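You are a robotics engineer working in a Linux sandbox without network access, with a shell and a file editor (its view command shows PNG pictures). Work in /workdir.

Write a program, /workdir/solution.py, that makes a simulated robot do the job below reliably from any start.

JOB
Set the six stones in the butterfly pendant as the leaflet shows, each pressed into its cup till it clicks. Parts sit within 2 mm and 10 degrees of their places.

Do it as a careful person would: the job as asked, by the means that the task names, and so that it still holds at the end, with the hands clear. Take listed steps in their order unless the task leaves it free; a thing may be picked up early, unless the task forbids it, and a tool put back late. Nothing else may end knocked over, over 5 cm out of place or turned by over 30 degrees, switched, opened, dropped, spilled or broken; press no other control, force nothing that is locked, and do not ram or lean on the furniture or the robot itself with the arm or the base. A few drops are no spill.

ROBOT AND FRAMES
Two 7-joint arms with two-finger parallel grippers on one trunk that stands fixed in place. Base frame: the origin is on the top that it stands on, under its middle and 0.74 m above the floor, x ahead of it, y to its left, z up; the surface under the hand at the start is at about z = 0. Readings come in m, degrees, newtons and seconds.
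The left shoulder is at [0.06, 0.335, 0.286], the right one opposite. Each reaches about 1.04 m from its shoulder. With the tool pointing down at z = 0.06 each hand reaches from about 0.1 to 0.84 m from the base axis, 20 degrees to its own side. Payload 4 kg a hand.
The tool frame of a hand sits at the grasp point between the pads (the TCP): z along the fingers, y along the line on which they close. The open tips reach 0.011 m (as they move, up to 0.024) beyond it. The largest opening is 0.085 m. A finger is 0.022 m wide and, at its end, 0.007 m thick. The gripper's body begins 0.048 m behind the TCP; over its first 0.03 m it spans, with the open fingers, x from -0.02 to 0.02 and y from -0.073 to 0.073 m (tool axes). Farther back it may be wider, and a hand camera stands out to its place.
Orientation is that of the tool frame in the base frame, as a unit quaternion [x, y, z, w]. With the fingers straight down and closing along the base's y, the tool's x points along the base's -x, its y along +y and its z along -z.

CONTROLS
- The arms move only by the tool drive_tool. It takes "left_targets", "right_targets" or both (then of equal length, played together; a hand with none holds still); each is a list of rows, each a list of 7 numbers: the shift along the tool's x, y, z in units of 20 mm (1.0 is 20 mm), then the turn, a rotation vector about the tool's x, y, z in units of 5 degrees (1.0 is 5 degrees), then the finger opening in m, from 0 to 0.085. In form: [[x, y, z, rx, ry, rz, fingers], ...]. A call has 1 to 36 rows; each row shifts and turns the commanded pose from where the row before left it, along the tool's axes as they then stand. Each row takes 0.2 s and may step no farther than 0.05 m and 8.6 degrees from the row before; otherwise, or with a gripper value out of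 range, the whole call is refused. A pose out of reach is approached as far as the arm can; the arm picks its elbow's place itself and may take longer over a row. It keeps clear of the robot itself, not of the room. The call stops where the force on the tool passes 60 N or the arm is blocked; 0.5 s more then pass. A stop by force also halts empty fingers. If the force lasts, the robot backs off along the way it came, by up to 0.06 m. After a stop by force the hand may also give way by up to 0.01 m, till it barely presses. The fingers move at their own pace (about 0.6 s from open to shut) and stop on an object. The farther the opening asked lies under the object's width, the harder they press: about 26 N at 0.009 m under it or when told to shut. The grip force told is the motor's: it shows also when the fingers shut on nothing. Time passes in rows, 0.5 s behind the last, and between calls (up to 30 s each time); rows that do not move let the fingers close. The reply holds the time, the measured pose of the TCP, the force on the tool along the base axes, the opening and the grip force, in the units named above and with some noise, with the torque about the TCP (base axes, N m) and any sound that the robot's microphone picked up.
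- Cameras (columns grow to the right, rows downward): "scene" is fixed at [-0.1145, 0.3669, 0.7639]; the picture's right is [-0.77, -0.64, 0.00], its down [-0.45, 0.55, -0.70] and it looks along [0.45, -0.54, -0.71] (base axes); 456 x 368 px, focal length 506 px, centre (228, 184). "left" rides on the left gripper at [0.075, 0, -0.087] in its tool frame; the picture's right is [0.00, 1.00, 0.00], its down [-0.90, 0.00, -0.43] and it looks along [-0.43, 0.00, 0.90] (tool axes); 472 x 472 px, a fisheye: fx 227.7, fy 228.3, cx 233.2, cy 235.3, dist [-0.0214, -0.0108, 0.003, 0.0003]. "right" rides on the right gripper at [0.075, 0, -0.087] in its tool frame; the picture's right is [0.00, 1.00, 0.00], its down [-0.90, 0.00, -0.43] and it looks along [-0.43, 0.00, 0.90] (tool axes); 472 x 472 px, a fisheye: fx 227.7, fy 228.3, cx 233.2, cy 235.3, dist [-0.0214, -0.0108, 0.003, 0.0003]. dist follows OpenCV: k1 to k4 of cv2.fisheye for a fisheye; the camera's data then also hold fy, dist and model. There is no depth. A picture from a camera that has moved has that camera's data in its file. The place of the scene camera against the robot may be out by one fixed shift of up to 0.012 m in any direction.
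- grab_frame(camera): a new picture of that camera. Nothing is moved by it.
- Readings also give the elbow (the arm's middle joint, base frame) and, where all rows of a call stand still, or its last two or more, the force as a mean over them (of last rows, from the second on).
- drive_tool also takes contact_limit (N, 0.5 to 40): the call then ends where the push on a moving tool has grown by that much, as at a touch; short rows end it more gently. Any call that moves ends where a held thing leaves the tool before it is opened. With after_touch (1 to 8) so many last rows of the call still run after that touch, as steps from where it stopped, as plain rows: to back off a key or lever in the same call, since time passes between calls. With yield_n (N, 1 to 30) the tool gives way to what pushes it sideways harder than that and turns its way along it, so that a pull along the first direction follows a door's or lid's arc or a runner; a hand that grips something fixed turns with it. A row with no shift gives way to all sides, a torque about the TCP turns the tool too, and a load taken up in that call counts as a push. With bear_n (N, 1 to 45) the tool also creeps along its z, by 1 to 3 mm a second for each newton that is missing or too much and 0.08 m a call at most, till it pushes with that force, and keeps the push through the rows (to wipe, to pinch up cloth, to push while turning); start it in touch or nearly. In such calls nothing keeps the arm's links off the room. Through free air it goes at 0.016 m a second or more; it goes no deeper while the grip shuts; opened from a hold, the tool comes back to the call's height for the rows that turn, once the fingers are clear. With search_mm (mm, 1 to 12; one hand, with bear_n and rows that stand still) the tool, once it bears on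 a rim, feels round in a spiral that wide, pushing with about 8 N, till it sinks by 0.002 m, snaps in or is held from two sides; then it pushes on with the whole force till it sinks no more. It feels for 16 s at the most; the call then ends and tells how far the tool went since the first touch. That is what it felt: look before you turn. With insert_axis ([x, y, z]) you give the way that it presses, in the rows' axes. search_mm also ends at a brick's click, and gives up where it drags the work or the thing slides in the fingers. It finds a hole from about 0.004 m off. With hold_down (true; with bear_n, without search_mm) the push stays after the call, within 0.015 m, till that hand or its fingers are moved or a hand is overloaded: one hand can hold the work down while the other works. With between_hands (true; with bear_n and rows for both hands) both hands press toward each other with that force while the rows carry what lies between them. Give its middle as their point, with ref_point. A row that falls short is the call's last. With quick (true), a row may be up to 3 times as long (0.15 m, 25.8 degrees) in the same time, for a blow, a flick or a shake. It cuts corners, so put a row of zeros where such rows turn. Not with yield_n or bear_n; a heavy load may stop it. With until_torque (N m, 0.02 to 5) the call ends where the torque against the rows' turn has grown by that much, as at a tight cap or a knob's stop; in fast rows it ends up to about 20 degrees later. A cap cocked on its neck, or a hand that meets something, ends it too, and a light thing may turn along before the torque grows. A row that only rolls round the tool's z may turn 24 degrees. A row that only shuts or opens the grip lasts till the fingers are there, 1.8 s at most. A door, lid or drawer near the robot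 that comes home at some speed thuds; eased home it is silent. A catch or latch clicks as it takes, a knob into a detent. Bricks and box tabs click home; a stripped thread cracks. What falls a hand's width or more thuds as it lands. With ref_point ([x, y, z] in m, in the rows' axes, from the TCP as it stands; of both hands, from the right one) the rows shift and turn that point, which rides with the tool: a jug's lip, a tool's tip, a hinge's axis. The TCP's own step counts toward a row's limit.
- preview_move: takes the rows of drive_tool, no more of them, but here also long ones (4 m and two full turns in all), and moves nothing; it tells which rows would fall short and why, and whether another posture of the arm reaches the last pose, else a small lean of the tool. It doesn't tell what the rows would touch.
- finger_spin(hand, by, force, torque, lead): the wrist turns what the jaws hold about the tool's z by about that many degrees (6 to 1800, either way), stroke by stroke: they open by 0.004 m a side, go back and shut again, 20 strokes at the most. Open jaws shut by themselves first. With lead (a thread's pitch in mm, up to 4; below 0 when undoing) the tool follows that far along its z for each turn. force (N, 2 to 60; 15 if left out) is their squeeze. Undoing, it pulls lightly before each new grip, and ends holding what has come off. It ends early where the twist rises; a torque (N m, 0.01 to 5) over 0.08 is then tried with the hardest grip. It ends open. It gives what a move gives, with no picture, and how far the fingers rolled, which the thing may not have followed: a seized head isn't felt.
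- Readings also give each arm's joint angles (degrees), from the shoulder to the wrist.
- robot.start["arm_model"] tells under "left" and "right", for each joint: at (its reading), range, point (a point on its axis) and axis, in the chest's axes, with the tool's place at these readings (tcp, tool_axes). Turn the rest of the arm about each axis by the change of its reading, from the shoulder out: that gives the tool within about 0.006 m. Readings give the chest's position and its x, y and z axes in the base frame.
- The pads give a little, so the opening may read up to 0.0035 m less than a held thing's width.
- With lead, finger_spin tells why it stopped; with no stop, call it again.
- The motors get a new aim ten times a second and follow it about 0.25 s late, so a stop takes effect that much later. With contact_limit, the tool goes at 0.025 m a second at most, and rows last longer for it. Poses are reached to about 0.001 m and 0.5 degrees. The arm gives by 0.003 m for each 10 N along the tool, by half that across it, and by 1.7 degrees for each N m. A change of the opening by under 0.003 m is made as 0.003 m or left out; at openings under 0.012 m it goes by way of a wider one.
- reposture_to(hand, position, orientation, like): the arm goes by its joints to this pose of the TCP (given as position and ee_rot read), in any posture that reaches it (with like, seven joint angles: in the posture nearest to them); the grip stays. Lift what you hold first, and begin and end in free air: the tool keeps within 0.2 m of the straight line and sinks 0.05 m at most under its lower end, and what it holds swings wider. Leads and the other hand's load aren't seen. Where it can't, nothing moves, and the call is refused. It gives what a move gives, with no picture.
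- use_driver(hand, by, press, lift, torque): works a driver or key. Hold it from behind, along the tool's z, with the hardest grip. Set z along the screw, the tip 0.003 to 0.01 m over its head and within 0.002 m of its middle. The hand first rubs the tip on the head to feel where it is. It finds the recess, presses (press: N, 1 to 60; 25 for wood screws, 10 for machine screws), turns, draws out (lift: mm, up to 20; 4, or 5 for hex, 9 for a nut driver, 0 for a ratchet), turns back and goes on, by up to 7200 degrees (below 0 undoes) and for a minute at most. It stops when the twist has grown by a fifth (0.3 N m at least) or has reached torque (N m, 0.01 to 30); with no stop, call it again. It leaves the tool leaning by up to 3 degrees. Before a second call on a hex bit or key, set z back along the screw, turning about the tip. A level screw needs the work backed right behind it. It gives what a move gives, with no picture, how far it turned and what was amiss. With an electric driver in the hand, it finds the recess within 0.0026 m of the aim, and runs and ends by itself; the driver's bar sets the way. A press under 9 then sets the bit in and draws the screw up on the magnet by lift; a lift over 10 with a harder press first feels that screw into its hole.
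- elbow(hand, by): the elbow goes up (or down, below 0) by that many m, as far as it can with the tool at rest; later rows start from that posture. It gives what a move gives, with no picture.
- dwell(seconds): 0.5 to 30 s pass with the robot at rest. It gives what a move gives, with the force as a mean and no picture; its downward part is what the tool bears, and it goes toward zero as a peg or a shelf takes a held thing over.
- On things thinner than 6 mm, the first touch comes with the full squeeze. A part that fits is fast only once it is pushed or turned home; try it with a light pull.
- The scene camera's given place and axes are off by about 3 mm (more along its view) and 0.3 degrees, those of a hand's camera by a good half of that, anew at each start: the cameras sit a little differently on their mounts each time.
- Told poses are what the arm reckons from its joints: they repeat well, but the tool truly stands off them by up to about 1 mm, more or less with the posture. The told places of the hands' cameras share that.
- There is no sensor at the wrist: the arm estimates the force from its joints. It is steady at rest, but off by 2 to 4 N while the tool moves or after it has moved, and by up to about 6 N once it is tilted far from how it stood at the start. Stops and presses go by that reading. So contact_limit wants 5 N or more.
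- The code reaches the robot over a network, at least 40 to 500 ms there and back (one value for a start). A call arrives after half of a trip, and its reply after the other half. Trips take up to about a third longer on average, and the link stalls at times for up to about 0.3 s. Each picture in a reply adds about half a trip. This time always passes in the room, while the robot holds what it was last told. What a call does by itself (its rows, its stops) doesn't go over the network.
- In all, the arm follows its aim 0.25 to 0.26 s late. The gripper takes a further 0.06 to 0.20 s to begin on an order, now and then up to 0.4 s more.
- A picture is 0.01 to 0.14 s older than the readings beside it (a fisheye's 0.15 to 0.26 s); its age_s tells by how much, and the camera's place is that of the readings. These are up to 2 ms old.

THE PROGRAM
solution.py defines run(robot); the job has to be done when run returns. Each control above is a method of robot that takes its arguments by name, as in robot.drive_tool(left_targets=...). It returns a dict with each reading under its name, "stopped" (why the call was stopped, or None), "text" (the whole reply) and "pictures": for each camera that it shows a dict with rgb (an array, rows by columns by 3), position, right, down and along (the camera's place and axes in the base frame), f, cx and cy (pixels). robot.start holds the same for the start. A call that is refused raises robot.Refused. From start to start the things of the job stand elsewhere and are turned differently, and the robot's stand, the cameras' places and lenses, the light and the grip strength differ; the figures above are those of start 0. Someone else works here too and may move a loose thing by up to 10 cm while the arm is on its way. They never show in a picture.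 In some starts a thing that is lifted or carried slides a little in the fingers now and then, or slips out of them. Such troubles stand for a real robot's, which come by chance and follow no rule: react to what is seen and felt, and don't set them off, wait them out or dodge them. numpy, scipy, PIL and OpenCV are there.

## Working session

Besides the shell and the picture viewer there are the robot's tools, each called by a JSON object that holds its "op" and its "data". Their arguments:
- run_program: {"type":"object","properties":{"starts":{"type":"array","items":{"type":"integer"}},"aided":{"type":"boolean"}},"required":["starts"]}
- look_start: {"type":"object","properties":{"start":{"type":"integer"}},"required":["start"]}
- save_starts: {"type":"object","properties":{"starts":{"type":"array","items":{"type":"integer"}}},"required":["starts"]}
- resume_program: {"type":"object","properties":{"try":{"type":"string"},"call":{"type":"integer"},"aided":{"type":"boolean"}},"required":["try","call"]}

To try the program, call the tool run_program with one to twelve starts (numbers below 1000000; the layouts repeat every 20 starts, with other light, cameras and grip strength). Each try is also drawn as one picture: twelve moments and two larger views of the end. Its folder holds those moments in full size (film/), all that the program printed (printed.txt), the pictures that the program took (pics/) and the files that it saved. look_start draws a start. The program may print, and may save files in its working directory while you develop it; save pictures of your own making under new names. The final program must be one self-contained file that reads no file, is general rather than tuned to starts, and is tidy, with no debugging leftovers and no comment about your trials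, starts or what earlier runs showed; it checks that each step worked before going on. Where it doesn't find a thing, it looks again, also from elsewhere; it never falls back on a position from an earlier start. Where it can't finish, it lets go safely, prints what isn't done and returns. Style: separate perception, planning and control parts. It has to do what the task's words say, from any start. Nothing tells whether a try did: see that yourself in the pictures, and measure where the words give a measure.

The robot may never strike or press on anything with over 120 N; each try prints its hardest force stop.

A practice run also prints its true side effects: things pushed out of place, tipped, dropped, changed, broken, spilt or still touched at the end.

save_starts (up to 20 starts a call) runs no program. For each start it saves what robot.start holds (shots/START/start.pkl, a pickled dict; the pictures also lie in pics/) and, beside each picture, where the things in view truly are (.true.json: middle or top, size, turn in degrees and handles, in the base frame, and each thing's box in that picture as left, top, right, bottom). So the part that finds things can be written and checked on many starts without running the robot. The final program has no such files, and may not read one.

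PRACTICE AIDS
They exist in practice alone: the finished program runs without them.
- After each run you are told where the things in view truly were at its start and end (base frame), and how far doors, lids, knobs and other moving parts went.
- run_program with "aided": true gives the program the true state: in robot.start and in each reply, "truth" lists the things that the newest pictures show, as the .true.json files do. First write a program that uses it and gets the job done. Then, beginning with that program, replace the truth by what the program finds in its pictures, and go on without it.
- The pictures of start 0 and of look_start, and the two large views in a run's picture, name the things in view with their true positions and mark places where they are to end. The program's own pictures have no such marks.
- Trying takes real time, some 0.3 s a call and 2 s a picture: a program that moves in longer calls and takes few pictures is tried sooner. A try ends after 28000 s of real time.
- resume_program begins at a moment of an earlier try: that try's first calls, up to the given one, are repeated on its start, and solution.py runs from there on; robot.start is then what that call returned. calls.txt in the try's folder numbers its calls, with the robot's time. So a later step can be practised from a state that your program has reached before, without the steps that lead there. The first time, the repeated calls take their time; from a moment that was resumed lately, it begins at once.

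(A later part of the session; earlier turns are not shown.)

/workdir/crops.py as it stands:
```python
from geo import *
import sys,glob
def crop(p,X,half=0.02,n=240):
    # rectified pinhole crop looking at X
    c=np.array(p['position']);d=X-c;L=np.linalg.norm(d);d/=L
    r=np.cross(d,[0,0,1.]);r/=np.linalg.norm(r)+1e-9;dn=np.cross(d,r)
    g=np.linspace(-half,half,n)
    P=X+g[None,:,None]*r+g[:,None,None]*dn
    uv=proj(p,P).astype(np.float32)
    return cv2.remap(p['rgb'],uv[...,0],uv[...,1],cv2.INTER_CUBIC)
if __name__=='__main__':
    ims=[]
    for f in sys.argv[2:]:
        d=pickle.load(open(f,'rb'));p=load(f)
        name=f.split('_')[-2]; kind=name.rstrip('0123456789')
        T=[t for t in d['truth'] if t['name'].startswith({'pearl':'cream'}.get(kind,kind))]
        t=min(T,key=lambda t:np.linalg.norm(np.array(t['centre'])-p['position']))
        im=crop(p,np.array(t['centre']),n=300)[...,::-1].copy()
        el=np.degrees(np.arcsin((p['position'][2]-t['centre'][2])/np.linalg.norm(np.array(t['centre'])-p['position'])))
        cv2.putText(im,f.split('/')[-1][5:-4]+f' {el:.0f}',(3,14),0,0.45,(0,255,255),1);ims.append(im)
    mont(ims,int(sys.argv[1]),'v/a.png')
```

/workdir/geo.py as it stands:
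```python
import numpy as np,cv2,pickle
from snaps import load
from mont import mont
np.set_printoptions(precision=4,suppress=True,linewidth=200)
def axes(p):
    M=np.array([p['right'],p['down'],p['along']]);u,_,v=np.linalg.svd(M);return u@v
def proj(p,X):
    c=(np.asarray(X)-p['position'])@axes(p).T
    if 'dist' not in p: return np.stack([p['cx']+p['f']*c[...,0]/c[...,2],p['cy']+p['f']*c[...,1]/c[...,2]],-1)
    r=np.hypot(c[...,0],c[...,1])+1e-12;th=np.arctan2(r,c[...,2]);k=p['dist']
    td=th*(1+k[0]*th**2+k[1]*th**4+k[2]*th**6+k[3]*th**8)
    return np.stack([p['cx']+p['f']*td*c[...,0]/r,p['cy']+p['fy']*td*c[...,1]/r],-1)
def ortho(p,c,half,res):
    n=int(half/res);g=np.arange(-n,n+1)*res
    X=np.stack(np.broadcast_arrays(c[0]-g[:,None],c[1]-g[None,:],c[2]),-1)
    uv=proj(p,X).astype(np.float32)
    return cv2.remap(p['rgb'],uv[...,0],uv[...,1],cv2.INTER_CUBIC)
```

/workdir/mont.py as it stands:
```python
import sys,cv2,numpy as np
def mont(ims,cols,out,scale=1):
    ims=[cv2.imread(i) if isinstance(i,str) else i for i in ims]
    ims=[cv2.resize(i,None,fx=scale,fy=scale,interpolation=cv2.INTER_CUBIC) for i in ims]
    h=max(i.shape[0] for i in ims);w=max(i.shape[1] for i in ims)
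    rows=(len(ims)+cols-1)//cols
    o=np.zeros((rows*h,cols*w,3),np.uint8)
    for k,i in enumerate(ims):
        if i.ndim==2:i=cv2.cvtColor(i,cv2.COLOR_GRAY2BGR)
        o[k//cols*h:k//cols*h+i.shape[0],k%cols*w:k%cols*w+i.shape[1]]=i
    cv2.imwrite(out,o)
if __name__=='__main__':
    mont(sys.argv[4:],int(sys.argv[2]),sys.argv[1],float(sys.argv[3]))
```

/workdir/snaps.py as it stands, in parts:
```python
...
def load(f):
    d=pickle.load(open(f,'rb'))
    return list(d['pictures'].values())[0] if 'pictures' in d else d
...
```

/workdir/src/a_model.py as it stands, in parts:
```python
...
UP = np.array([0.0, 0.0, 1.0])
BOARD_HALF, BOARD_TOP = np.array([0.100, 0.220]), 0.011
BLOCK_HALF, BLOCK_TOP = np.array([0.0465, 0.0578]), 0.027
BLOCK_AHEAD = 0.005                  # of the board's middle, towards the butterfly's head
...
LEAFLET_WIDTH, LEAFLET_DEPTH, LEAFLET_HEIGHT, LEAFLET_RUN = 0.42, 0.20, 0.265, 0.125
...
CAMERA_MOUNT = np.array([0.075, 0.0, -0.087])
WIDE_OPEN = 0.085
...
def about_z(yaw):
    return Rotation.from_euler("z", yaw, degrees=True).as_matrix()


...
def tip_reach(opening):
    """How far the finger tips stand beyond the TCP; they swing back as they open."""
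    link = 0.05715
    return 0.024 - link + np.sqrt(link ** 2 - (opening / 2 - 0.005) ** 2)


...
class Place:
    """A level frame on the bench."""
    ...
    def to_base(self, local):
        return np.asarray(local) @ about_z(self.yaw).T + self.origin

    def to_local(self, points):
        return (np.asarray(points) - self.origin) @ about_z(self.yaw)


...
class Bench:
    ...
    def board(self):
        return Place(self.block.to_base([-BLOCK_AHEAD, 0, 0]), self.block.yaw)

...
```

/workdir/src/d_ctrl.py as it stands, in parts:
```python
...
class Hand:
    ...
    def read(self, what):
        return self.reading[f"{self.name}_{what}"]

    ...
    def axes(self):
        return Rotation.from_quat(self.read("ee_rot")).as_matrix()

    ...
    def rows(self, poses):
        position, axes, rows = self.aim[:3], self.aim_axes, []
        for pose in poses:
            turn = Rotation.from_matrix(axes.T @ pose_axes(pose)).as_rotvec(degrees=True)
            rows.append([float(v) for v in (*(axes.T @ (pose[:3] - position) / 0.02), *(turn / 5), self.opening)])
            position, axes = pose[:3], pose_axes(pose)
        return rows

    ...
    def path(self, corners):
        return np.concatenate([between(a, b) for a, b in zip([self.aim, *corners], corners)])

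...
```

View /workdir/v/a.png

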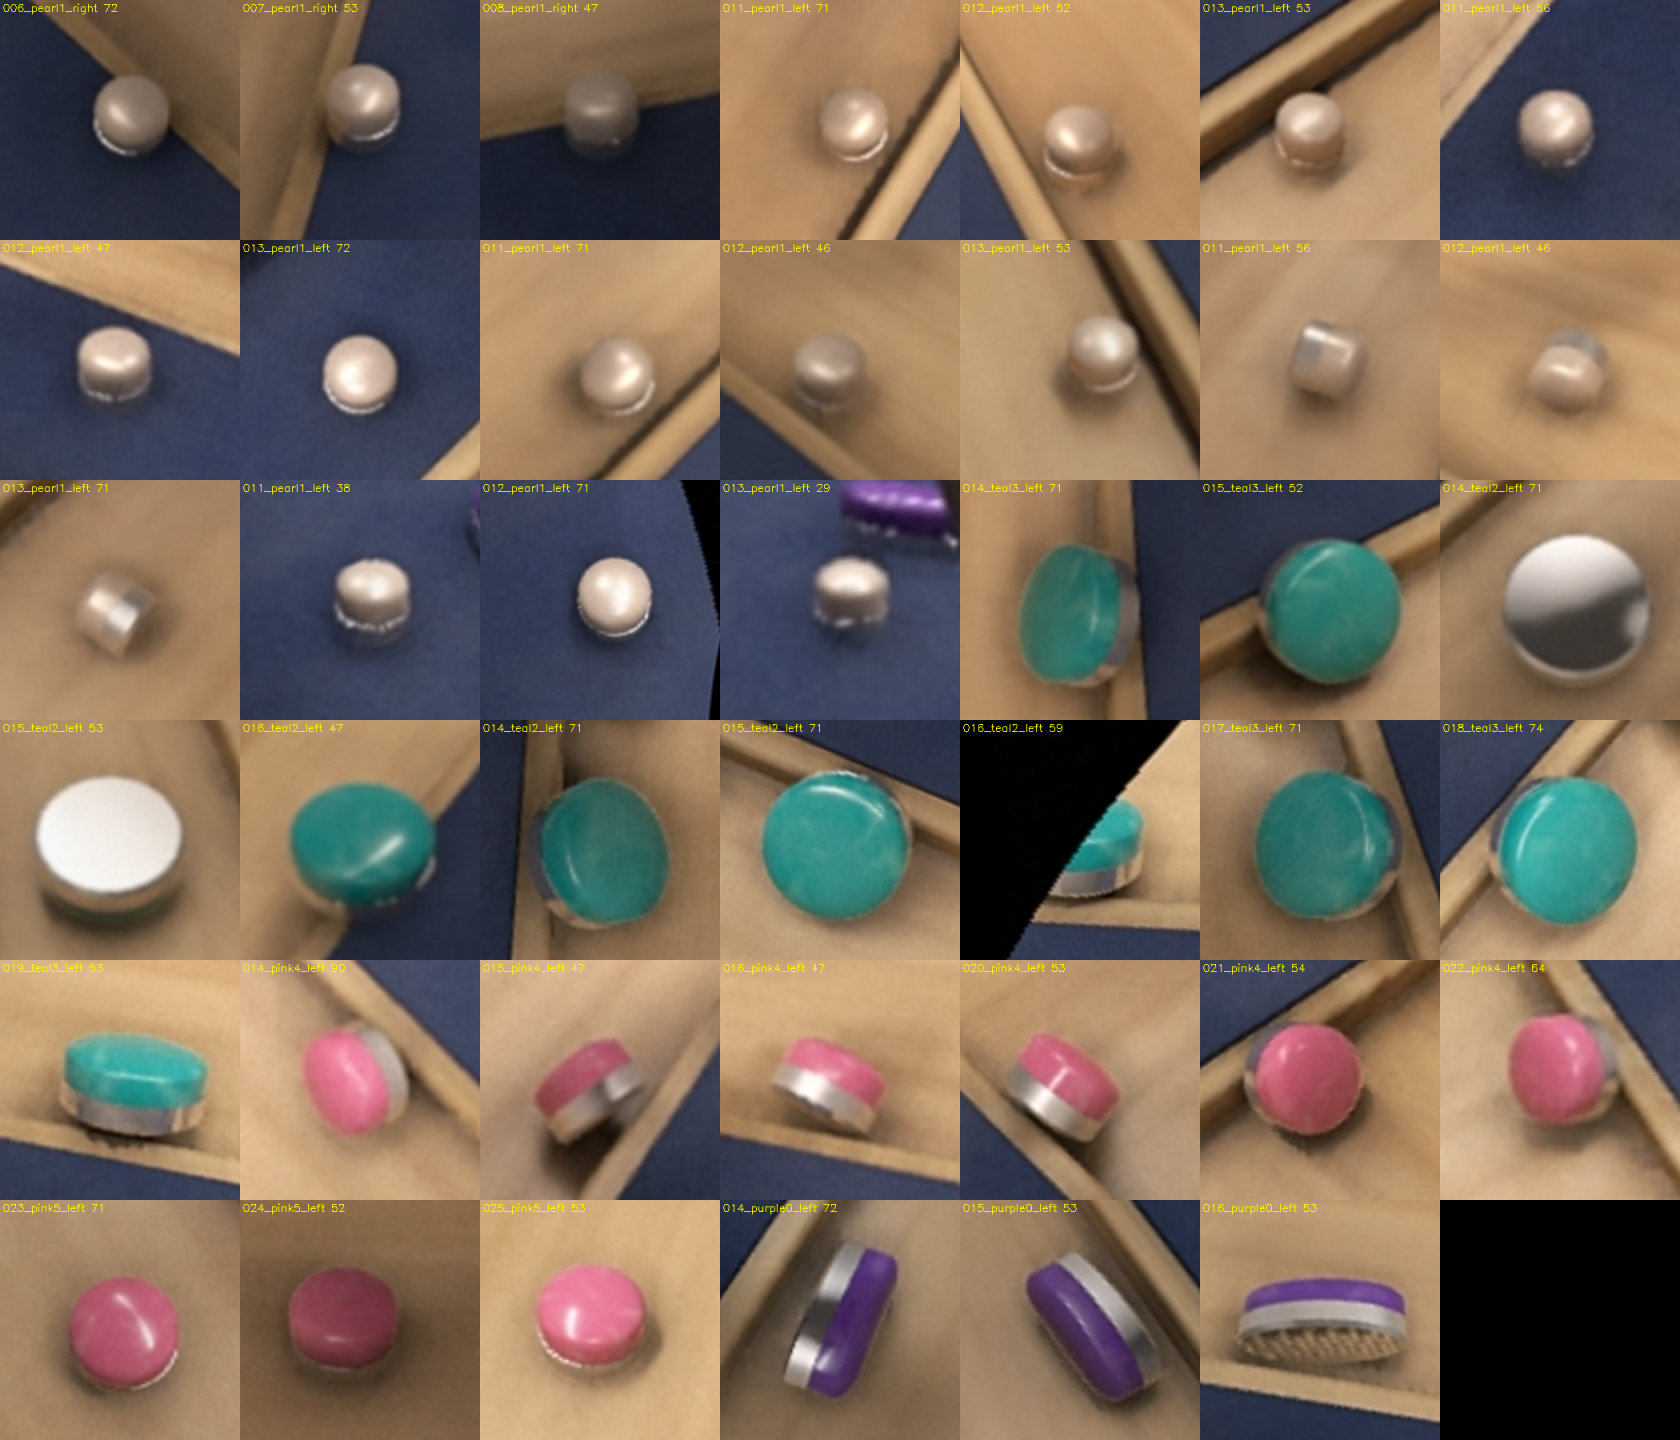

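```bash
cd /workdir && cat > chroma.py <<'EOF'
from crops import *
import json
def lc(rgb):
    l=np.log(rgb.astype(np.float32)+4); return np.stack([l[...,0]-l[...,1],l[...,1]-l[...,2],l.mean(-1)],-1)
def at(p,X):
    uv=proj(p,np.array(X)); 
    if not(20<uv[0]<450 and 20<uv[1]<250) or np.hypot(uv[0]-233,uv[1]-235)>225: return None
    u,v=np.round(uv).astype(int); return lc(p['rgb'][v-1:v+2,u-1:u+2].reshape(-1,3).mean(0))
import collections
S=collections.defaultdict(list);W=[]
for n in range(20):
    s=pickle.load(open(f'shots/{n}/start.pkl','rb'))
    for c in('left','right'):
        p=s['pictures'][c];L=lc(p['rgb']);m=(L[...,0]>0.12)&(L[...,1]>0.25)&(L[...,2]>4.3);w=np.median(L[m],0);W.append(w)
        for t in json.load(open(f'shots/{n}/pics/000_{c}.true.json'))['things']:
            X=np.array(t['centre'])
            if 'stone' in t['name']: v=at(p,X+[0,0,0.004]);k=t['name'][:5]+('U' if t['tilt']>170 else '')
            elif 'blue proj' in t['name']:
                v=at(p,X+[0.04,0.04,0.011]);k='block'
                if v is not None:S[k].append(v-w)
                v=at(p,X+[0,0.1,0]);k='felt'
            else: continue
            if v is not None: S[k].append(v-w)
W=np.array(W);print('wood',W.min(0),np.median(W,0),W.max(0))
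for k,v in S.items(): v=np.array(v);print(k,len(v),np.percentile(v,5,0),np.median(v,0),np.percentile(v,95,0))
ims=[]
for f in sorted(glob.glob('runs/00[78]*/snap_*_pearl?_*.pkl')):
    d=pickle.load(open(f,'rb'));p=load(f);t=[t for t in d['truth'] if 'cream' in t['name']][0]
    L=lc(p['rgb']);m=(L[...,0]>0.12)&(L[...,1]>0.25)&(L[...,2]>4.3);w=np.median(L[m],0)
    c=crop(p,np.array(t['centre']),n=160,half=0.016);L=lc(c)-w
    ims.append(np.vstack([c[...,::-1]]+[cv2.applyColorMap(np.clip(128+L[...,i]*300,0,255).astype(np.uint8),cv2.COLORMAP_TURBO) for i in(0,1)]))
mont(ims,11,'v/a.png')
EOF
python3 chroma.py
```

```text
wood [0.1435 0.2671 4.7585] [0.1981 0.2994 5.003 ] [0.2719 0.3652 5.2668]
purpl 38 [ 0.0292 -0.9059 -0.3691] [ 0.1018 -0.8154 -0.1573] [ 0.1829 -0.6639  0.0689]
cream 26 [-0.1539 -0.2802  0.0144] [-0.1207 -0.2375  0.1959] [-0.0529 -0.1097  0.3684]
teal  72 [-1.2481 -0.2911 -0.2624] [-0.9267 -0.2717 -0.0649] [-0.5084 -0.1974  0.2173]
pink  57 [ 0.1161 -0.5063 -0.0166] [ 0.3016 -0.4658  0.1023] [ 0.3908 -0.3052  0.2409]
block 37 [-0.0264 -0.214  -0.6475] [ 0.0117 -0.1914 -0.4172] [ 0.0591 -0.1545 -0.2943]
felt 36 [-0.6806 -0.6295 -0.8993] [-0.3196 -0.5964 -0.7077] [-0.2833 -0.3106 -0.4002]
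teal U 4 [-0.2037 -0.3098 -0.0232] [-0.1433 -0.2542  0.2561] [-0.1304 -0.23    0.567 ]
```

View /workdir/v/a.png

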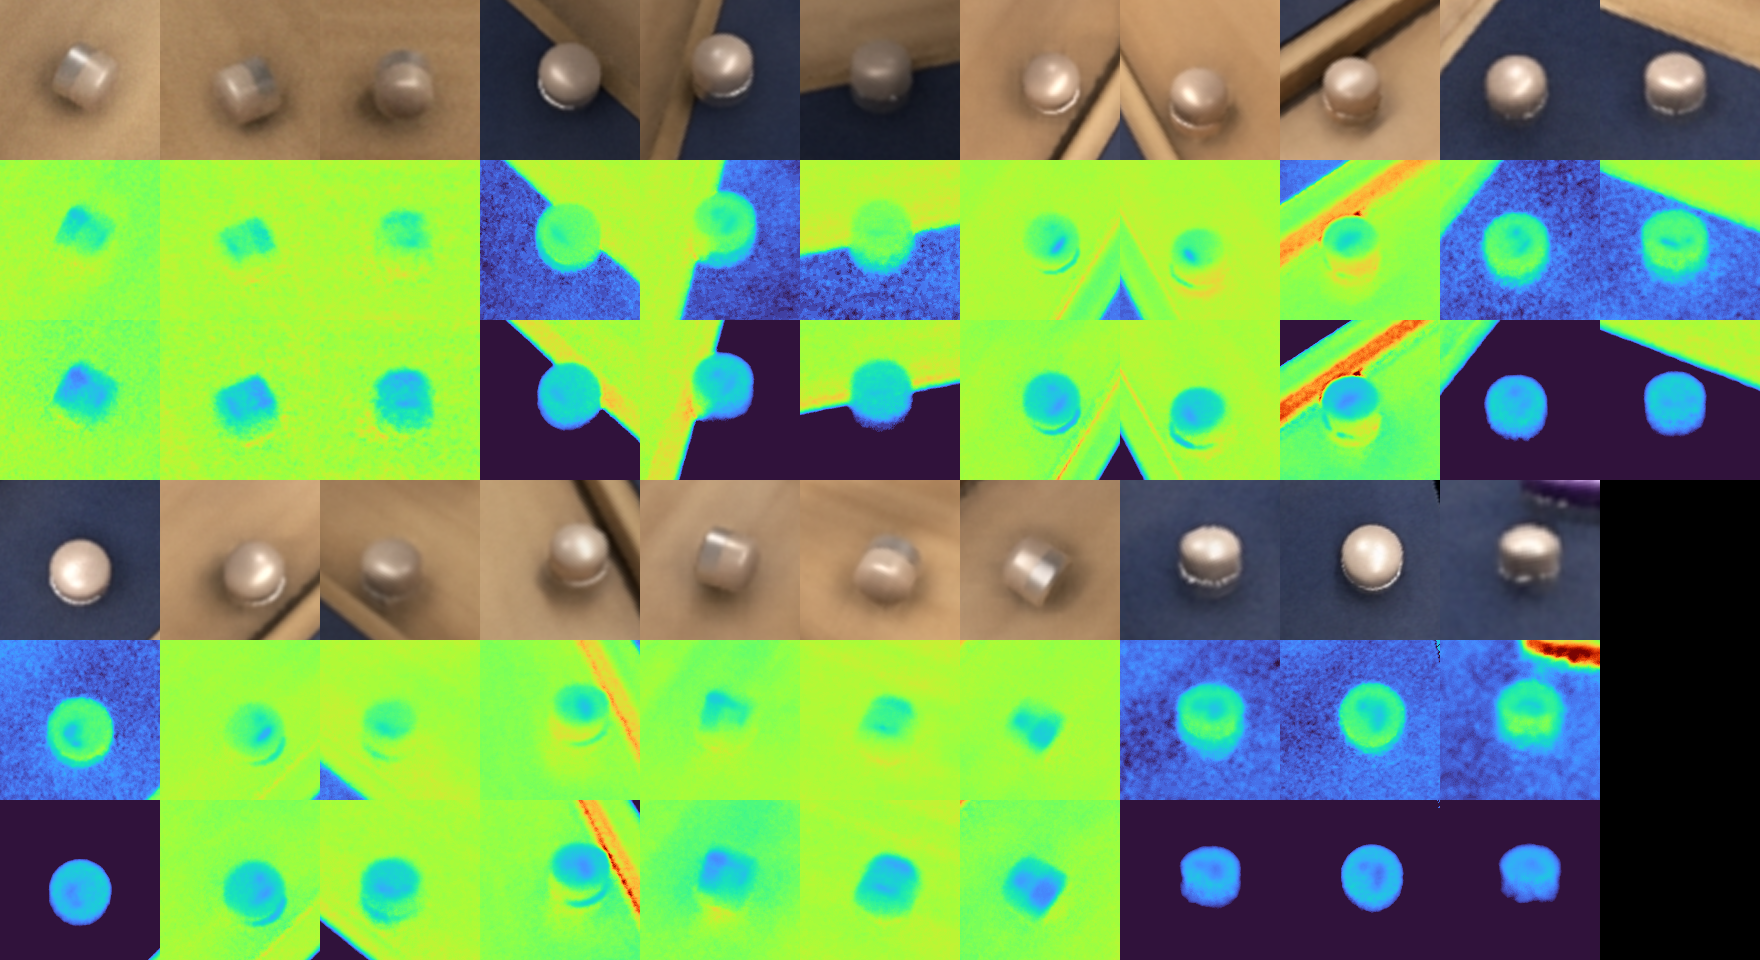

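```bash
cd /workdir && python3 - <<'EOF'
import pickle,numpy as np
from scipy.spatial.transform import Rotation as R
np.set_printoptions(precision=4,suppress=True,linewidth=200)
M=[];F=[]
for n in range(20):
    s=pickle.load(open(f'shots/{n}/start.pkl','rb'))
    for c in('left','right'):
        p=s['pictures'][c];r=R.from_quat(s[c+'_ee_rot']).as_matrix()
        M.append([*(r.T@(np.array(p['position'])-s[c+'_position'])),*(r.T@p['along'])]);F.append([p['f'],p['cx'],p['cy'],*p['rgb'].shape[:2]])
print(np.min(M,0),np.max(M,0));print(np.min(F,0),np.max(F,0))
print(s.keys()); print({k:v for k,v in s['pictures']['scene'].items() if k!='rgb'})
EOF
cat > src/b_perc.py <<'EOF'


# ======================================================================================
# Perception
# ======================================================================================

def ramp(value, width):
    """Evidence from -1 to 1 that a value is above zero."""
    return np.clip(value / width, -1, 1)


def climb(score, start, steps, halvings):
    """Pattern search for the highest score; score takes a stack of parameter rows."""
    best, steps = np.array(start, float), np.array(steps, float)
    moves = np.eye(len(best))[steps > 0]
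    for _ in range(12 * halvings):
        trials = best + np.concatenate([[0 * best], moves, -moves]) * steps
        scores = score(trials)
        ahead, behind = np.split(scores[1:], 2)
        slope = (ahead - behind) @ moves
        joint = best + np.outer((0.5, 1, 2), slope / max(np.abs(slope).max(), 1e-12)) * steps
        trials, scores = np.concatenate([trials, joint]), np.concatenate([scores, score(joint)])
        best = trials[scores.argmax()]
        if scores.argmax() == 0:
            steps, halvings = steps / 2, halvings - 1
            if halvings == 0:
                break
    return best, scores.max()


class View:
    """A picture with its camera, and what each pixel looks like."""

    def __init__(self, picture, tcp=None, tool=None, opening=WIDE_OPEN):
        self.lens, self.tcp, self.tool = picture, tcp, tool
        self.eye = np.array(picture["position"], float)
        left, _, right = np.linalg.svd(np.array([picture["right"], picture["down"], picture["along"]], float))
        self.axes = self.told_axes = left @ right
        self.seen = self.open_field(opening)
        self.looks = self.classify(np.asarray(picture["rgb"], np.float32))

    def remount(self, mount):
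        """Place a hand's camera by its mount: a place in the tool frame and a small turn."""
        self.eye = self.tcp + self.tool @ mount[:3]
        self.axes = Rotation.from_rotvec(mount[3:]).as_matrix() @ self.told_axes
        return self

    def project(self, points):
        x, y, z = np.moveaxis((points - self.eye).astype(np.float32) @ self.axes.T.astype(np.float32), -1, 0)
        if "dist" in self.lens:
            across = np.sqrt(x * x + y * y) + 1e-9
            angle = np.arctan2(across, z)
            scale = angle * self.distortion(angle) / across
        else:
            scale = 1 / np.maximum(z, 1e-3)
        return (self.lens["cx"] + self.lens["f"] * scale * x,
                self.lens["cy"] + self.lens.get("fy", self.lens["f"]) * scale * y)

    def distortion(self, angle):
        k1, k2, k3, k4 = (float(k) for k in self.lens["dist"])
        square = angle * angle
        return 1 + square * (k1 + square * (k2 + square * (k3 + square * k4)))

    def sample(self, name, points):
        """One of the looks at these points of the room; 0 where they are not seen."""
        column, row = (np.reshape(v, (-1, v.shape[-1])).astype(np.float32) for v in self.project(points))
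        return cv2.remap(self.looks[name], column, row, cv2.INTER_LINEAR).reshape(points.shape[:-1])

    def open_field(self, opening):
        """The pixels that show the room: within the lens's circle and past the fingers."""
        seen = np.ones(self.lens["rgb"].shape[:2], np.uint8)
        if self.tool is None:
            return seen
        row, column = np.indices(seen.shape)
        seen[np.hypot(column - self.lens["cx"], row - self.lens["cy"]) > 1.05 * self.lens["f"]] = 0
        tip, inner = tip_reach(opening), opening / 2
        sections = ((0.012, inner - 0.001, inner + 0.009, tip + 0.001),
                    (0.012, inner - 0.001, inner + 0.018, tip - 0.008),
                    (0.021, inner - 0.010, inner + 0.035, tip - 0.040), (0.021, 0.0, 0.085, -0.05),
                    (0.04, -0.02, 0.12, -0.075))
        for side, pair in product((-1, 1), zip(sections, sections[1:])):
            corners = np.array([(x, side * y, z) for half, near, far, z in pair
                                for x in (-half, half) for y in (near, far)])
            outline = np.stack(self.project(self.tcp + corners @ self.tool.T), -1)
            cv2.fillConvexPoly(seen, cv2.convexHull(outline.round().astype(np.int32)), 0)
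        return cv2.erode(seen, np.ones((7, 7), np.uint8))

    def classify(self, rgb):
        """Evidence for each material. Hues are told against the bench's wood, which cancels the cast."""
        red, green, blue = np.moveaxis(np.log(cv2.GaussianBlur(rgb, (0, 0), 0.6) + 4), -1, 0)
        cool, rose = -0.47 * red - 0.41 * green + 0.88 * blue, 0.88 * red - 1.35 * green + 0.47 * blue
        light = (red + green + blue) / 3
        wood = (self.seen > 0) & (cool < -0.26) & (np.abs(rose) < 0.2) & (light > 4)
        cool -= np.median(cool[wood]) if wood.sum() > 500 else -0.36
        rose -= np.median(rose[wood]) if wood.sum() > 500 else 0.03
        sheen = np.clip(np.where(cool < 0.2, cool, 0) * 400 + 128, 0, 255).astype(np.uint8)
        paler = cool - (cv2.medianBlur(sheen, 61).astype(np.float32) - 128) / 400
        plain = ramp(0.14 - np.abs(rose), 0.05)
        looks = {"wood": np.minimum(ramp(0.14 - cool, 0.05), plain),
                 "felt": np.minimum(ramp(cool - 0.48, 0.08), ramp(0.22 - np.abs(rose), 0.05)),
                 "pale": np.minimum(np.minimum(ramp(paler - 0.09, 0.06), ramp(0.48 - cool, 0.08)), plain),
                 "teal": ramp(-rose - 0.24, 0.12),
                 "pink": np.minimum(ramp(rose - 0.22, 0.1), ramp(0.85 - cool - 0.85 * rose, 0.08)),
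                 "purple": np.minimum(ramp(rose - 0.21, 0.1), ramp(cool - 0.95 * rose, 0.08)),
                 "cool": cool, "light": light, "warmth": rgb[..., 0] - rgb[..., 2], "seen": np.ones_like(light)}
        return {name: (look * self.seen).astype(np.float32) for name, look in looks.items()}
EOF
cat > lab.py <<'EOF'
import glob,pickle,sys,os,time
from mont import mont
for _f in('a_model','b_perc','b_perc2','b_perc3','c_plan0','c_plan1'):
    if os.path.exists(f'/workdir/src/{_f}.py'): exec(compile(open(f'/workdir/src/{_f}.py').read(),_f,'exec'))
np.set_printoptions(precision=4,suppress=True,linewidth=200)
def lv(f):
    d=pickle.load(open(f,'rb'));h,p=list(d['pictures'].items())[0];L=d['last']
    v=View(p,np.array(L[h+'_position']),Rotation.from_quat(L[h+'_ee_rot']).as_matrix(),min(L[h+'_width'],.085));v.truth=d.get('truth');v.name=f;v.hand=h;return v
def sv(n):
    s=pickle.load(open(f'shots/{n}/start.pkl','rb'))
    return [View(s['pictures']['scene'])]+[View(s['pictures'][h],np.array(s[h+'_position']),Rotation.from_quat(s[h+'_ee_rot']).as_matrix()) for h in('left','right')]
def show(v):
    o=np.zeros((*v.seen.shape,3))
    for k,c in dict(wood=(40,70,90),felt=(110,40,0),pale=(255,255,255),teal=(150,220,0),pink=(150,100,255),purple=(255,0,170)).items(): o+=np.clip(v.looks[k],0,1)[...,None]*c
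    r=v.lens['rgb'][...,::-1].copy();cv2.drawContours(r,cv2.findContours(v.seen,cv2.RETR_LIST,cv2.CHAIN_APPROX_NONE)[0],-1,(0,255,0),1)
    return r,np.clip(o,0,255).astype(np.uint8)
EOF
ls runs/005_start3 runs/006_start3 runs/004_start3| grep snap | tr '\n' ' '
python3 - <<'EOF'
from lab import *
V=[lv(f) for f in ['runs/007_start6/snap_001_survey_right.pkl','runs/008_start14/snap_002_survey_right.pkl','runs/008_start17/snap_001_survey_right.pkl']+glob.glob('runs/008_start17/snap_013*')]
S=[show(v) for v in V];mont([s[0] for s in S]+[s[1] for s in S],4,'v/a.png')
EOF
```

```text
[ 0.0739 -0.001  -0.0871 -0.4315 -0.0024  0.9021] [ 0.0763  0.0015 -0.0855 -0.4284  0.0023  0.9037]
[227.7 233.2 235.3 472.  472. ] [227.7 233.2 235.3 472.  472. ]
dict_keys(['stopped', 'text', 't', 'left_position', 'left_ee_rot', 'left_force', 'left_torque', 'left_width', 'left_finger_force', 'left_joint angles', 'left_elbow', 'right_position', 'right_ee_rot', 'right_force', 'right_torque', 'right_width', 'right_finger_force', 'right_joint angles', 'right_elbow', 'chest position', 'chest axes', 'pictures', 'arm_model'])
{'position': array([-0.2119, -0.307 ,  0.8078]), 'right': array([ 0.7057, -0.7085,  0.    ]), 'down': array([-0.5421, -0.5399, -0.6439]), 'along': array([ 0.4562,  0.4544, -0.7651]), 'f': 453.2, 'cx': 228.0, 'cy': 184.0, 'age_s': 0.037}
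snap_001_purpabove.pkl snap_002_purparound.pkl snap_003_purpgrip.pkl snap_004_purplift.pkl snap_005_purpside.pkl snap_006_purpside2.pkl snap_007_creaabove.pkl snap_008_creaaround.pkl snap_009_creagrip.pkl snap_010_crealift.pkl snap_011_creaside.pkl snap_012_pinkabove.pkl snap_013_pinkaround.pkl snap_014_pinkgrip.pkl snap_015_pinklift.pkl snap_016_pinkside.pkl snap_017_tealabove.pkl snap_018_tealaround.pkl snap_019_tealgrip.pkl snap_020_teallift.pkl snap_021_tealside.pkl snap_001_right.pkl snap_002_right.pkl snap_003_right.pkl snap_004_right.pkl snap_005_right.pkl snap_006_right.pkl snap_007_right.pkl snap_008_right.pkl snap_009_right.pkl snap_010_right.pkl snap_011_right.pkl snap_012_right.pkl snap_013_rightfing.pkl snap_014_rightfing.pkl snap_015_rightfing.pkl snap_016_rightfing.pkl snap_017_rightfing.pkl snap_018_left.pkl snap_019_left.pkl snap_020_left.pkl snap_021_left.pkl snap_022_left.pkl snap_023_left.pkl snap_024_left.pkl snap_025_left.pkl snap_026_left.pkl snap_027_left.pkl snap_028_left.pkl snap_029_left.pkl snap_030_leftfing.pkl snap_031_leftfing.pkl snap_032_leftfing.pkl snap_033_leftfing.pkl snap_034_leftfing.pkl snap_001_purpover.pkl snap_002_purpin.pkl snap_003_purpafter.pkl snap_004_creaover.pkl snap_005_creain.pkl snap_006_creaafter.pkl snap_007_pinkover.pkl snap_008_pinkin.pkl snap_009_pinkafter.pkl snap_010_tealover.pkl snap_011_tealin.pkl snap_012_tealafter.pkl 
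```

View /workdir/v/a.png

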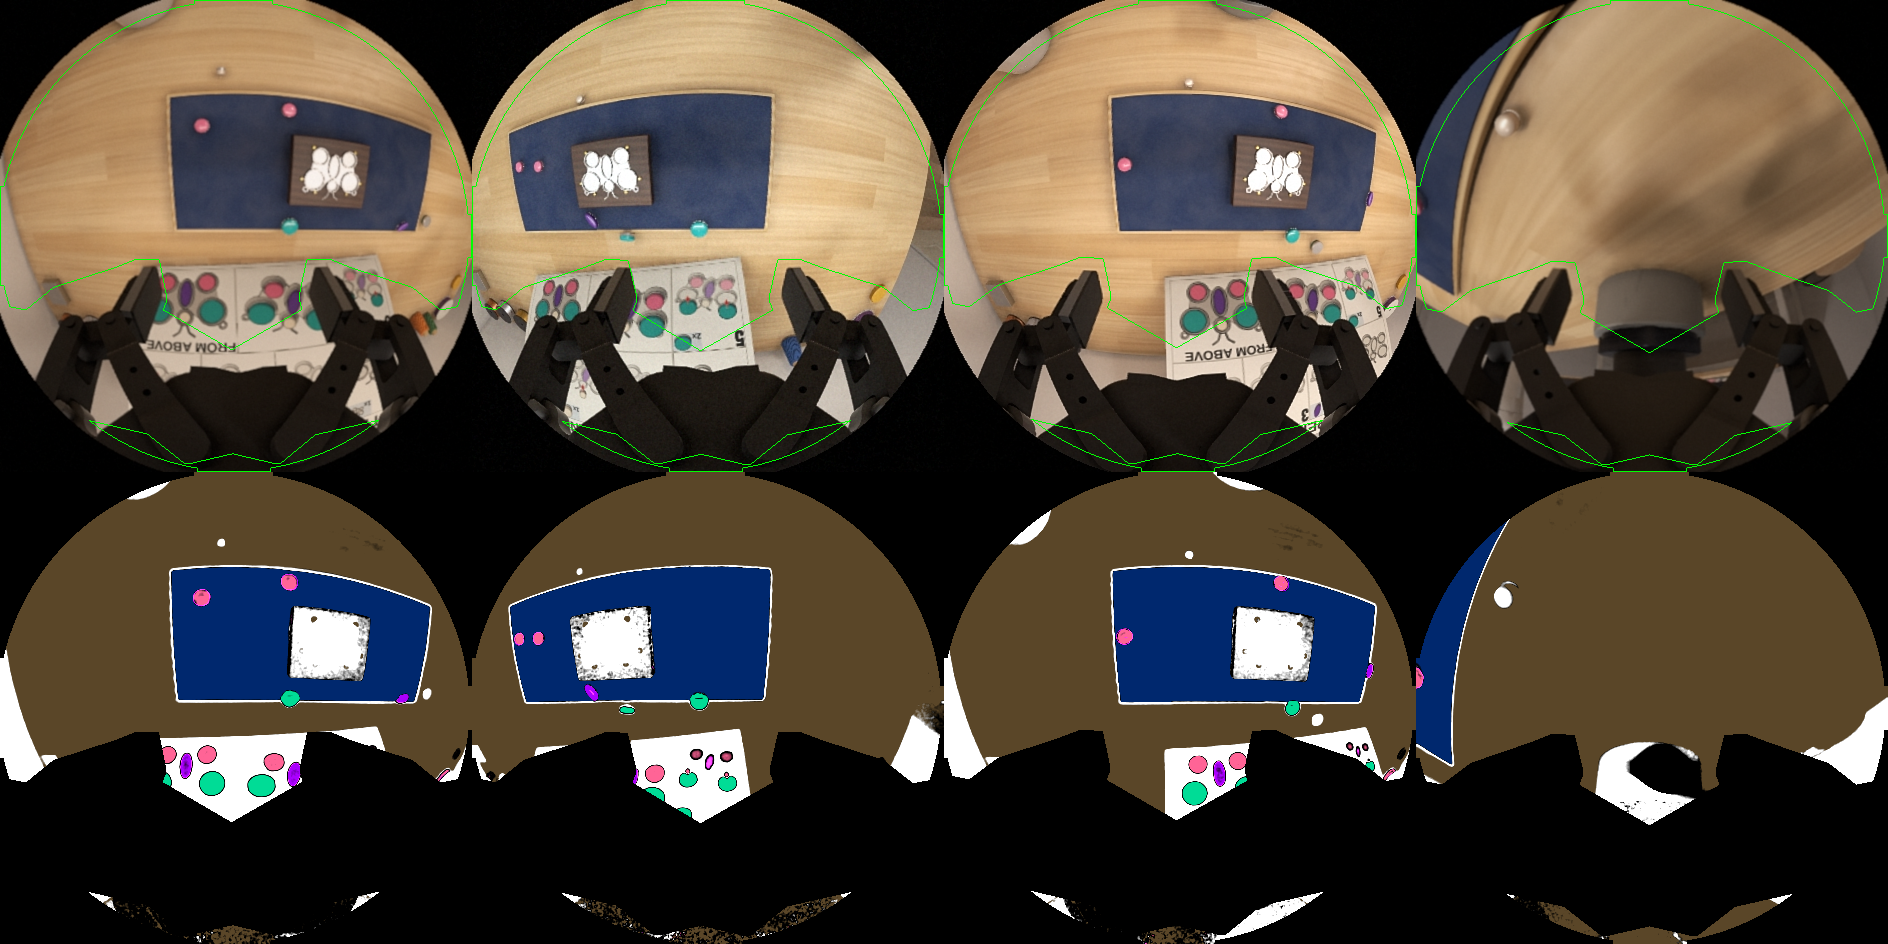

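```bash
cd /workdir && python3 - <<'EOF'
s=open('src/b_perc.py').read()
old=s[s.index("        tip, inner = tip_reach(opening), opening / 2\n"):s.index("        for side, pair in")]
new='''        seen[row > self.lens["cy"] + 0.42 * self.lens["f"]] = 0
        tip, inner = tip_reach(opening), opening / 2
        sections = ((0.011, inner, inner + 0.007, tip), (0.011, inner, inner + 0.015, tip - 0.007),
                    (0.012, inner, inner + 0.016, tip - 0.034), (0.02, inner - 0.014, inner + 0.03, tip - 0.045),
                    (0.02, 0.0, inner + 0.04, -0.06))
'''
s=s.replace(old,new)
s=s.replace('''    def distortion(self''','''    def rays(self, column, row):
        """Directions of these pixels of a hand's camera, in the camera's axes."""
        x, y = (column - self.lens["cx"]) / self.lens["f"], (row - self.lens["cy"]) / self.lens["fy"]
        angle = radius = np.hypot(x, y) + 1e-9
        for _ in range(8):
            angle = radius / self.distortion(angle)
        return np.stack([np.sin(angle) * x / radius, np.sin(angle) * y / radius, np.cos(angle)], -1)

    def distortion(self''')
open('src/b_perc.py','w').write(s)
s=open('src/a_model.py').read()
s=s.replace("BLOCK_HALF, BLOCK_TOP =","FELT_HALF = np.array([0.096, 0.216])\nBLOCK_HALF, BLOCK_TOP =")
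open('src/a_model.py','w').write(s)
EOF
cat > src/b_perc2.py <<'EOF'


def grid(xs, ys, z=0.0):
    return np.stack(np.broadcast_arrays(np.asarray(xs)[:, None], np.asarray(ys)[None, :], z), -1)


def placed(trials, local):
    """Local points as they stand in the room for each trial row of x, y and yaw."""
    turned = local @ np.swapaxes(about_z(trials[:, 2]), -1, -2)
    return turned + (trials * [1, 1, 0])[:, None]


def pooled(views, name, points):
    """The mean of a look over the views that see each point."""
    seen = sum(view.sample("seen", points) for view in views)
    return sum(view.sample(name, points) for view in views) / np.maximum(seen, 1)


def find_felt(views):
    """A first, rough middle of the board from far pictures, or None."""
    cell = 0.005
    points = grid(np.arange(0.05, 0.7, cell), np.arange(-0.6, 0.6, cell), BOARD_TOP)
    felt = np.max([view.sample("felt", points) for view in views], axis=0) > 0
    labels, count = ndimage.label(ndimage.binary_opening(felt, iterations=2))
    areas = np.bincount(labels.ravel(), minlength=2)[1:] * cell ** 2
    if count == 0 or areas.max() < BOARD_HALF.prod():
        return None
    patch = points[labels == 1 + areas.argmax()]
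    return (patch.min(0) + patch.max(0)) / 2 * [1, 1, 0]


def find_block(views, near):
    """The block's place to a few millimetres, from the felt around it; None if that isn't there."""
    flat = grid(np.linspace(-0.12, 0.12, 25), np.linspace(-0.24, 0.24, 49), BOARD_TOP).reshape(-1, 3)
    on_block = (np.abs(flat[:, :2]) < BLOCK_HALF).all(-1)
    sign = np.where((np.abs(flat[:, :2] + [BLOCK_AHEAD, 0]) < FELT_HALF).all(-1) & ~on_block, 1.0, -1.0)
    flat[on_block, 2] = BLOCK_TOP

    def score(trials):
        return pooled(views, "felt", placed(trials, flat)) @ sign / len(flat)

    shifts = np.arange(-0.12, 0.121, 0.03)
    trials = np.array(list(product(near[0] + shifts, near[1] + shifts, np.arange(-90, 90, 12))))
    (x, y, yaw), match = climb(score, trials[score(trials).argmax()], (0.012, 0.012, 4), 5)
    return Place(np.array([x, y, 0]), yaw) if match > 0.5 else None


def find_edges(view, block, span):
    """Points on the block's and the felt's outlines: their rays, and the lines that they belong to.

    A line is a row of its outward normal (x, y), its offset along that, and its height."""
    across = np.linspace(-span, span, 81)
    eye = block.to_local(view.eye)
    found = []
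    for (half, height, middle, sign), normal in product(
            ((BLOCK_HALF, BLOCK_TOP, 0.0, -1), (FELT_HALF, BOARD_TOP, -BLOCK_AHEAD, 1)),
            np.array([(1.0, 0, 0), (-1, 0, 0), (0, 1, 0), (0, -1, 0)])):
        tangent = np.cross(UP, normal)
        offset, length = np.abs(normal[:2]) @ half + middle * normal[0], np.abs(tangent[:2]) @ half
        if sign < 0 and eye @ normal > offset - 0.003:
            continue
        stations = (np.linspace(0.007 - length, length - 0.007, 24)[:, None] * tangent
                    + normal * offset + UP * height + middle * np.abs(tangent * [1, 0, 0]))
        points = block.to_base(stations[:, None] + across[:, None] * normal)
        rise = np.clip(sign * ndimage.gaussian_filter1d(view.sample("warmth", points), 3, order=1), 0, None)
        peak = rise.argmax(1)
        weights = np.clip(rise - 0.4 * rise.max(1, keepdims=True), 0, None) + 1e-9
        weights *= np.abs(np.arange(len(across)) - peak[:, None]) < 20
        edge = stations + normal * (weights @ across / weights.sum(1))[:, None]
        beside = block.to_base(edge[:, None] + np.array([-0.003, 0.003])[:, None] * normal * sign)
        felt = view.sample("felt", beside)
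        good = ((view.sample("seen", points).min(1) > 0.99) & (np.abs(peak - 40) < 32)
                & (felt[:, 0] > 0.5) & (felt[:, 1] < -0.5) & (view.sample("tint", beside).max(1) < 0))
        rays = view.rays(*view.project(block.to_base(edge[good])))
        found.append(np.column_stack([rays, np.tile([*normal[:2], offset, height], (len(rays), 1))]))
    return np.concatenate(found)


def fit_block(views, block, mount=None):
    """Fit the outlines to the views. Given the camera's mount, that is fitted along with them.

    Returns the block's place and the mount, or None if the outlines aren't where they were expected."""
    fitted = np.array([*block.origin[:2], np.radians(block.yaw), 0, 0, *([] if mount is None else mount)])
    expected = np.array([0, 0, *([] if mount is None else [*CAMERA_MOUNT, 0, 0, 0])])
    spread = np.array([0.0005, 0.001, 0.002, 0.002, 0.002, 0.004, 0.004, 0.004])[:len(expected)]

    def misses(values):
        place, parts = Place(np.array([*values[:2], 0]), np.degrees(values[2])), []
        for view, found in zip(views, edges):
            if mount is not None:
                view.remount(values[5:])
            rays, (normal, offset, height) = found[:, :3] @ view.axes, (found[:, 3:5], found[:, 5], found[:, 6])
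            length = (height - view.eye[2]) / rays[:, 2]
            hit = place.to_local(view.eye + rays * length[:, None])[:, :2]
            swell = np.where(height > BOARD_TOP, values[3], values[4])
            parts.append(((hit * normal).sum(1) - offset - swell) / (0.001 * length))
        return np.concatenate([*parts, (values[3:] - expected) / spread])

    for span in (0.008, 0.004, 0.004):
        edges = [find_edges(view, block, span) for view in views]
        normals = np.concatenate(edges)[:, 3:5]
        if np.abs(normals).sum(0).min() < 10:
            return None
        fitted = optimize.least_squares(misses, fitted, loss="soft_l1", x_scale=0.001).x
        block = Place(np.array([*fitted[:2], 0]), np.degrees(fitted[2]))
        scatter = np.median(np.abs(misses(fitted)))
    fit_block.last = (fitted, scatter, [len(e) for e in edges])
    return (block, None if mount is None else fitted[5:]) if scatter < 2.5 else None


def find_leaflet(views, block):
    """The leaflet's place, from its pale face rising off the wood behind the board."""
    flat = grid(np.linspace(-0.024, 0.024, 13) + 0.002, np.linspace(-0.27, 0.27, 54)).reshape(-1, 3)
    on_face = (flat[:, 0] > 0) & (np.abs(flat[:, 1]) < LEAFLET_WIDTH / 2)
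    flat[on_face, 2] = flat[on_face, 0] * LEAFLET_HEIGHT / LEAFLET_RUN
    sign = np.where(on_face, -1.0, np.where(flat[:, 0] > 0, 1.0, 0.5))

    def score(trials):
        points = placed(trials, flat)
        return np.maximum(pooled(views, "wood", points), pooled(views, "felt", points)) @ sign / len(flat)

    x, y, _ = block.origin
    trials = np.array(list(product(x + np.arange(0.08, 0.28, 0.012), y + np.arange(-0.24, 0.25, 0.04),
                                   np.arange(-30, 31, 5))))
    (x, y, yaw), match = climb(score, trials[score(trials).argmax()], (0.006, 0.02, 2), 4)
    find_leaflet.last = match
    return Place(np.array([x, y, 0]), yaw) if match > 0.25 else None
EOF
sed -i 's/"cool": cool, "light"/"tint": ramp(np.abs(rose) - 0.22, 0.1),\n                 "cool": cool, "light"/' src/b_perc.py
cat > t1.py <<'EOF'
from lab import *
e=[]
for n in range(20):
    V=sv(n);c=find_felt(V)
    import json
    T=[t for t in json.load(open(f'shots/{n}/pics/000_scene.true.json'))['things'] if 'blue proj' in t['name']]
    e.append((c-T[0]['centre'])[:2])
print(np.abs(e).max(0))
CAL={}
for run in sorted(glob.glob('runs/00[78]*')):
  for h in('right','left'):
    t0=time.time()
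    S=[lv(f) for f in sorted(glob.glob(f'{run}/snap*survey_{h}.pkl'))];C=[lv(f) for f in sorted(glob.glob(f'{run}/snap*cal_{h}.pkl'))]
    T=S[0].truth+S[1].truth;b=np.array([t for t in T if 'blue proj' in t['name']][0]['centre']);l=[t for t in T if 'leaflet' in t['name']][0]
    B=find_block(S,b+[.05,-.04,0]);r=fit_block(S+C,B,np.append(CAMERA_MOUNT,[0,0,0]));f,sc,n=fit_block.last
    L=find_leaflet(S,r[0]);Lt=np.array(l['centre'])-about_z(l['yaw']+90)@[.0965,0,0]
    CAL[run,h]=(r[0].origin,r[0].yaw,r[1])
    print(run[5:],h[0],((B.origin-b)[:2]*1000).round(1),((r[0].origin-b)[:2]*1000).round(1),round(r[0].yaw,2),(f[3:]*1000).round(1),round(sc,2),'L',((L.origin-Lt)[:2]*1000).round(),round(L.yaw-l['yaw']-90,1),round(find_leaflet.last,2),round(time.time()-t0,1))
pickle.dump(CAL,open('cal.pkl','wb'))
EOF
python3 t1.py
```

```text
[0.0025 0.0075]
007_start6 r [-1.8  1.3] [ 4.7 -0. ] -0.03 [  0.2  -2.2  74.5  -1.5 -89.1   1.6  -2.7   2.4] 0.75 L [ 2. -1.] -0.3 0.69 1.1
007_start6 l [10.5 -0.1] [4.9 0.4] 0.02 [  0.2  -2.1  75.2   0.7 -89.6  -1.6  -0.7   0.8] 0.71 L [ 2. -1.] -0.1 0.7 0.9
008_start13 r [ 8.6 -0.5] [4.6 0.5] 0.06 [  0.2  -2.1  75.8   1.1 -85.4   2.3   0.4   1.2] 0.72 L [2. 0.] 0.1 0.71 1.0
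008_start13 l [ 8.4 -1.9] [5.  0.3] 0.07 [  0.2  -2.   75.6   2.  -87.3   3.2   0.7   1.9] 0.71 L [3. 1.] -0.3 0.71 0.8
008_start14 r [-1.6  2.2] [ 4.2 -0.1] -0.09 [  0.1  -2.1  75.5  -1.3 -89.    2.7   2.3  -3.9] 0.8 L [ 1. -0.] -0.4 0.71 0.9
008_start14 l [ 5.2 -0.2] [5.5 1.3] 0.16 [  0.4  -1.9  74.9  -0.3 -91.3   3.4  -6.5   2.7] 0.69 L [3. 2.] 0.1 0.71 0.8
008_start15 r [-0.1 -1. ] [ 4.9 -0.2] 0.03 [  0.2  -2.1  76.1  -0.4 -89.4   1.4  -0.1   1.3] 0.74 L [ 3. -1.] 0.6 0.71 0.9
008_start15 l [ 1.4 -0.1] [4.7 0.4] 0.17 [  0.2  -2.1  74.   -0.3 -87.4   3.9  -1.9   1.9] 0.64 L [ 3. -1.] 0.8 0.7 0.9
008_start17 r [10.6 -2. ] [5.6 0.2] -0.02 [  0.2  -1.9  75.1   0.  -85.8   1.7  -1.9  -5.7] 0.8 L [3. 2.] -0.2 0.69 0.9
008_start17 l [ 3.7 -2.3] [5.9 0.1] 0.06 [  0.4  -2.   74.5   1.8 -87.1   0.5  -0.3  -1.2] 0.79 L [4. 1.] 0.1 0.7 0.9
008_start18 r [5.5 0.2] [4.8 0.3] 0.13 [  0.3  -2.   75.5   0.3 -92.2   1.9  -2.6   1.5] 0.77 L [ 3. -1.] 0.4 0.69 0.8
008_start18 l [ 9.5 -1.1] [4.6 0.2] 0.02 [  0.2  -2.1  75.5   0.6 -88.7   2.7  -1.8  -3.8] 0.7 L [ 3. -2.] 0.5 0.69 0.9
008_start4 r [-0.1 -2.3] [ 4.9 -0.1] -0.06 [  0.2  -2.   74.6   0.5 -89.9   0.2  -1.8  -2.4] 0.65 L [ 3. -2.] 0.0 0.68 0.9
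008_start4 l [ 8.9 -1.1] [5.4 0.1] -0.0 [  0.1  -2.1  75.    0.2 -84.8   4.5  -0.2  -2.7] 0.66 L [ 4. -1.] 0.1 0.68 0.9
```

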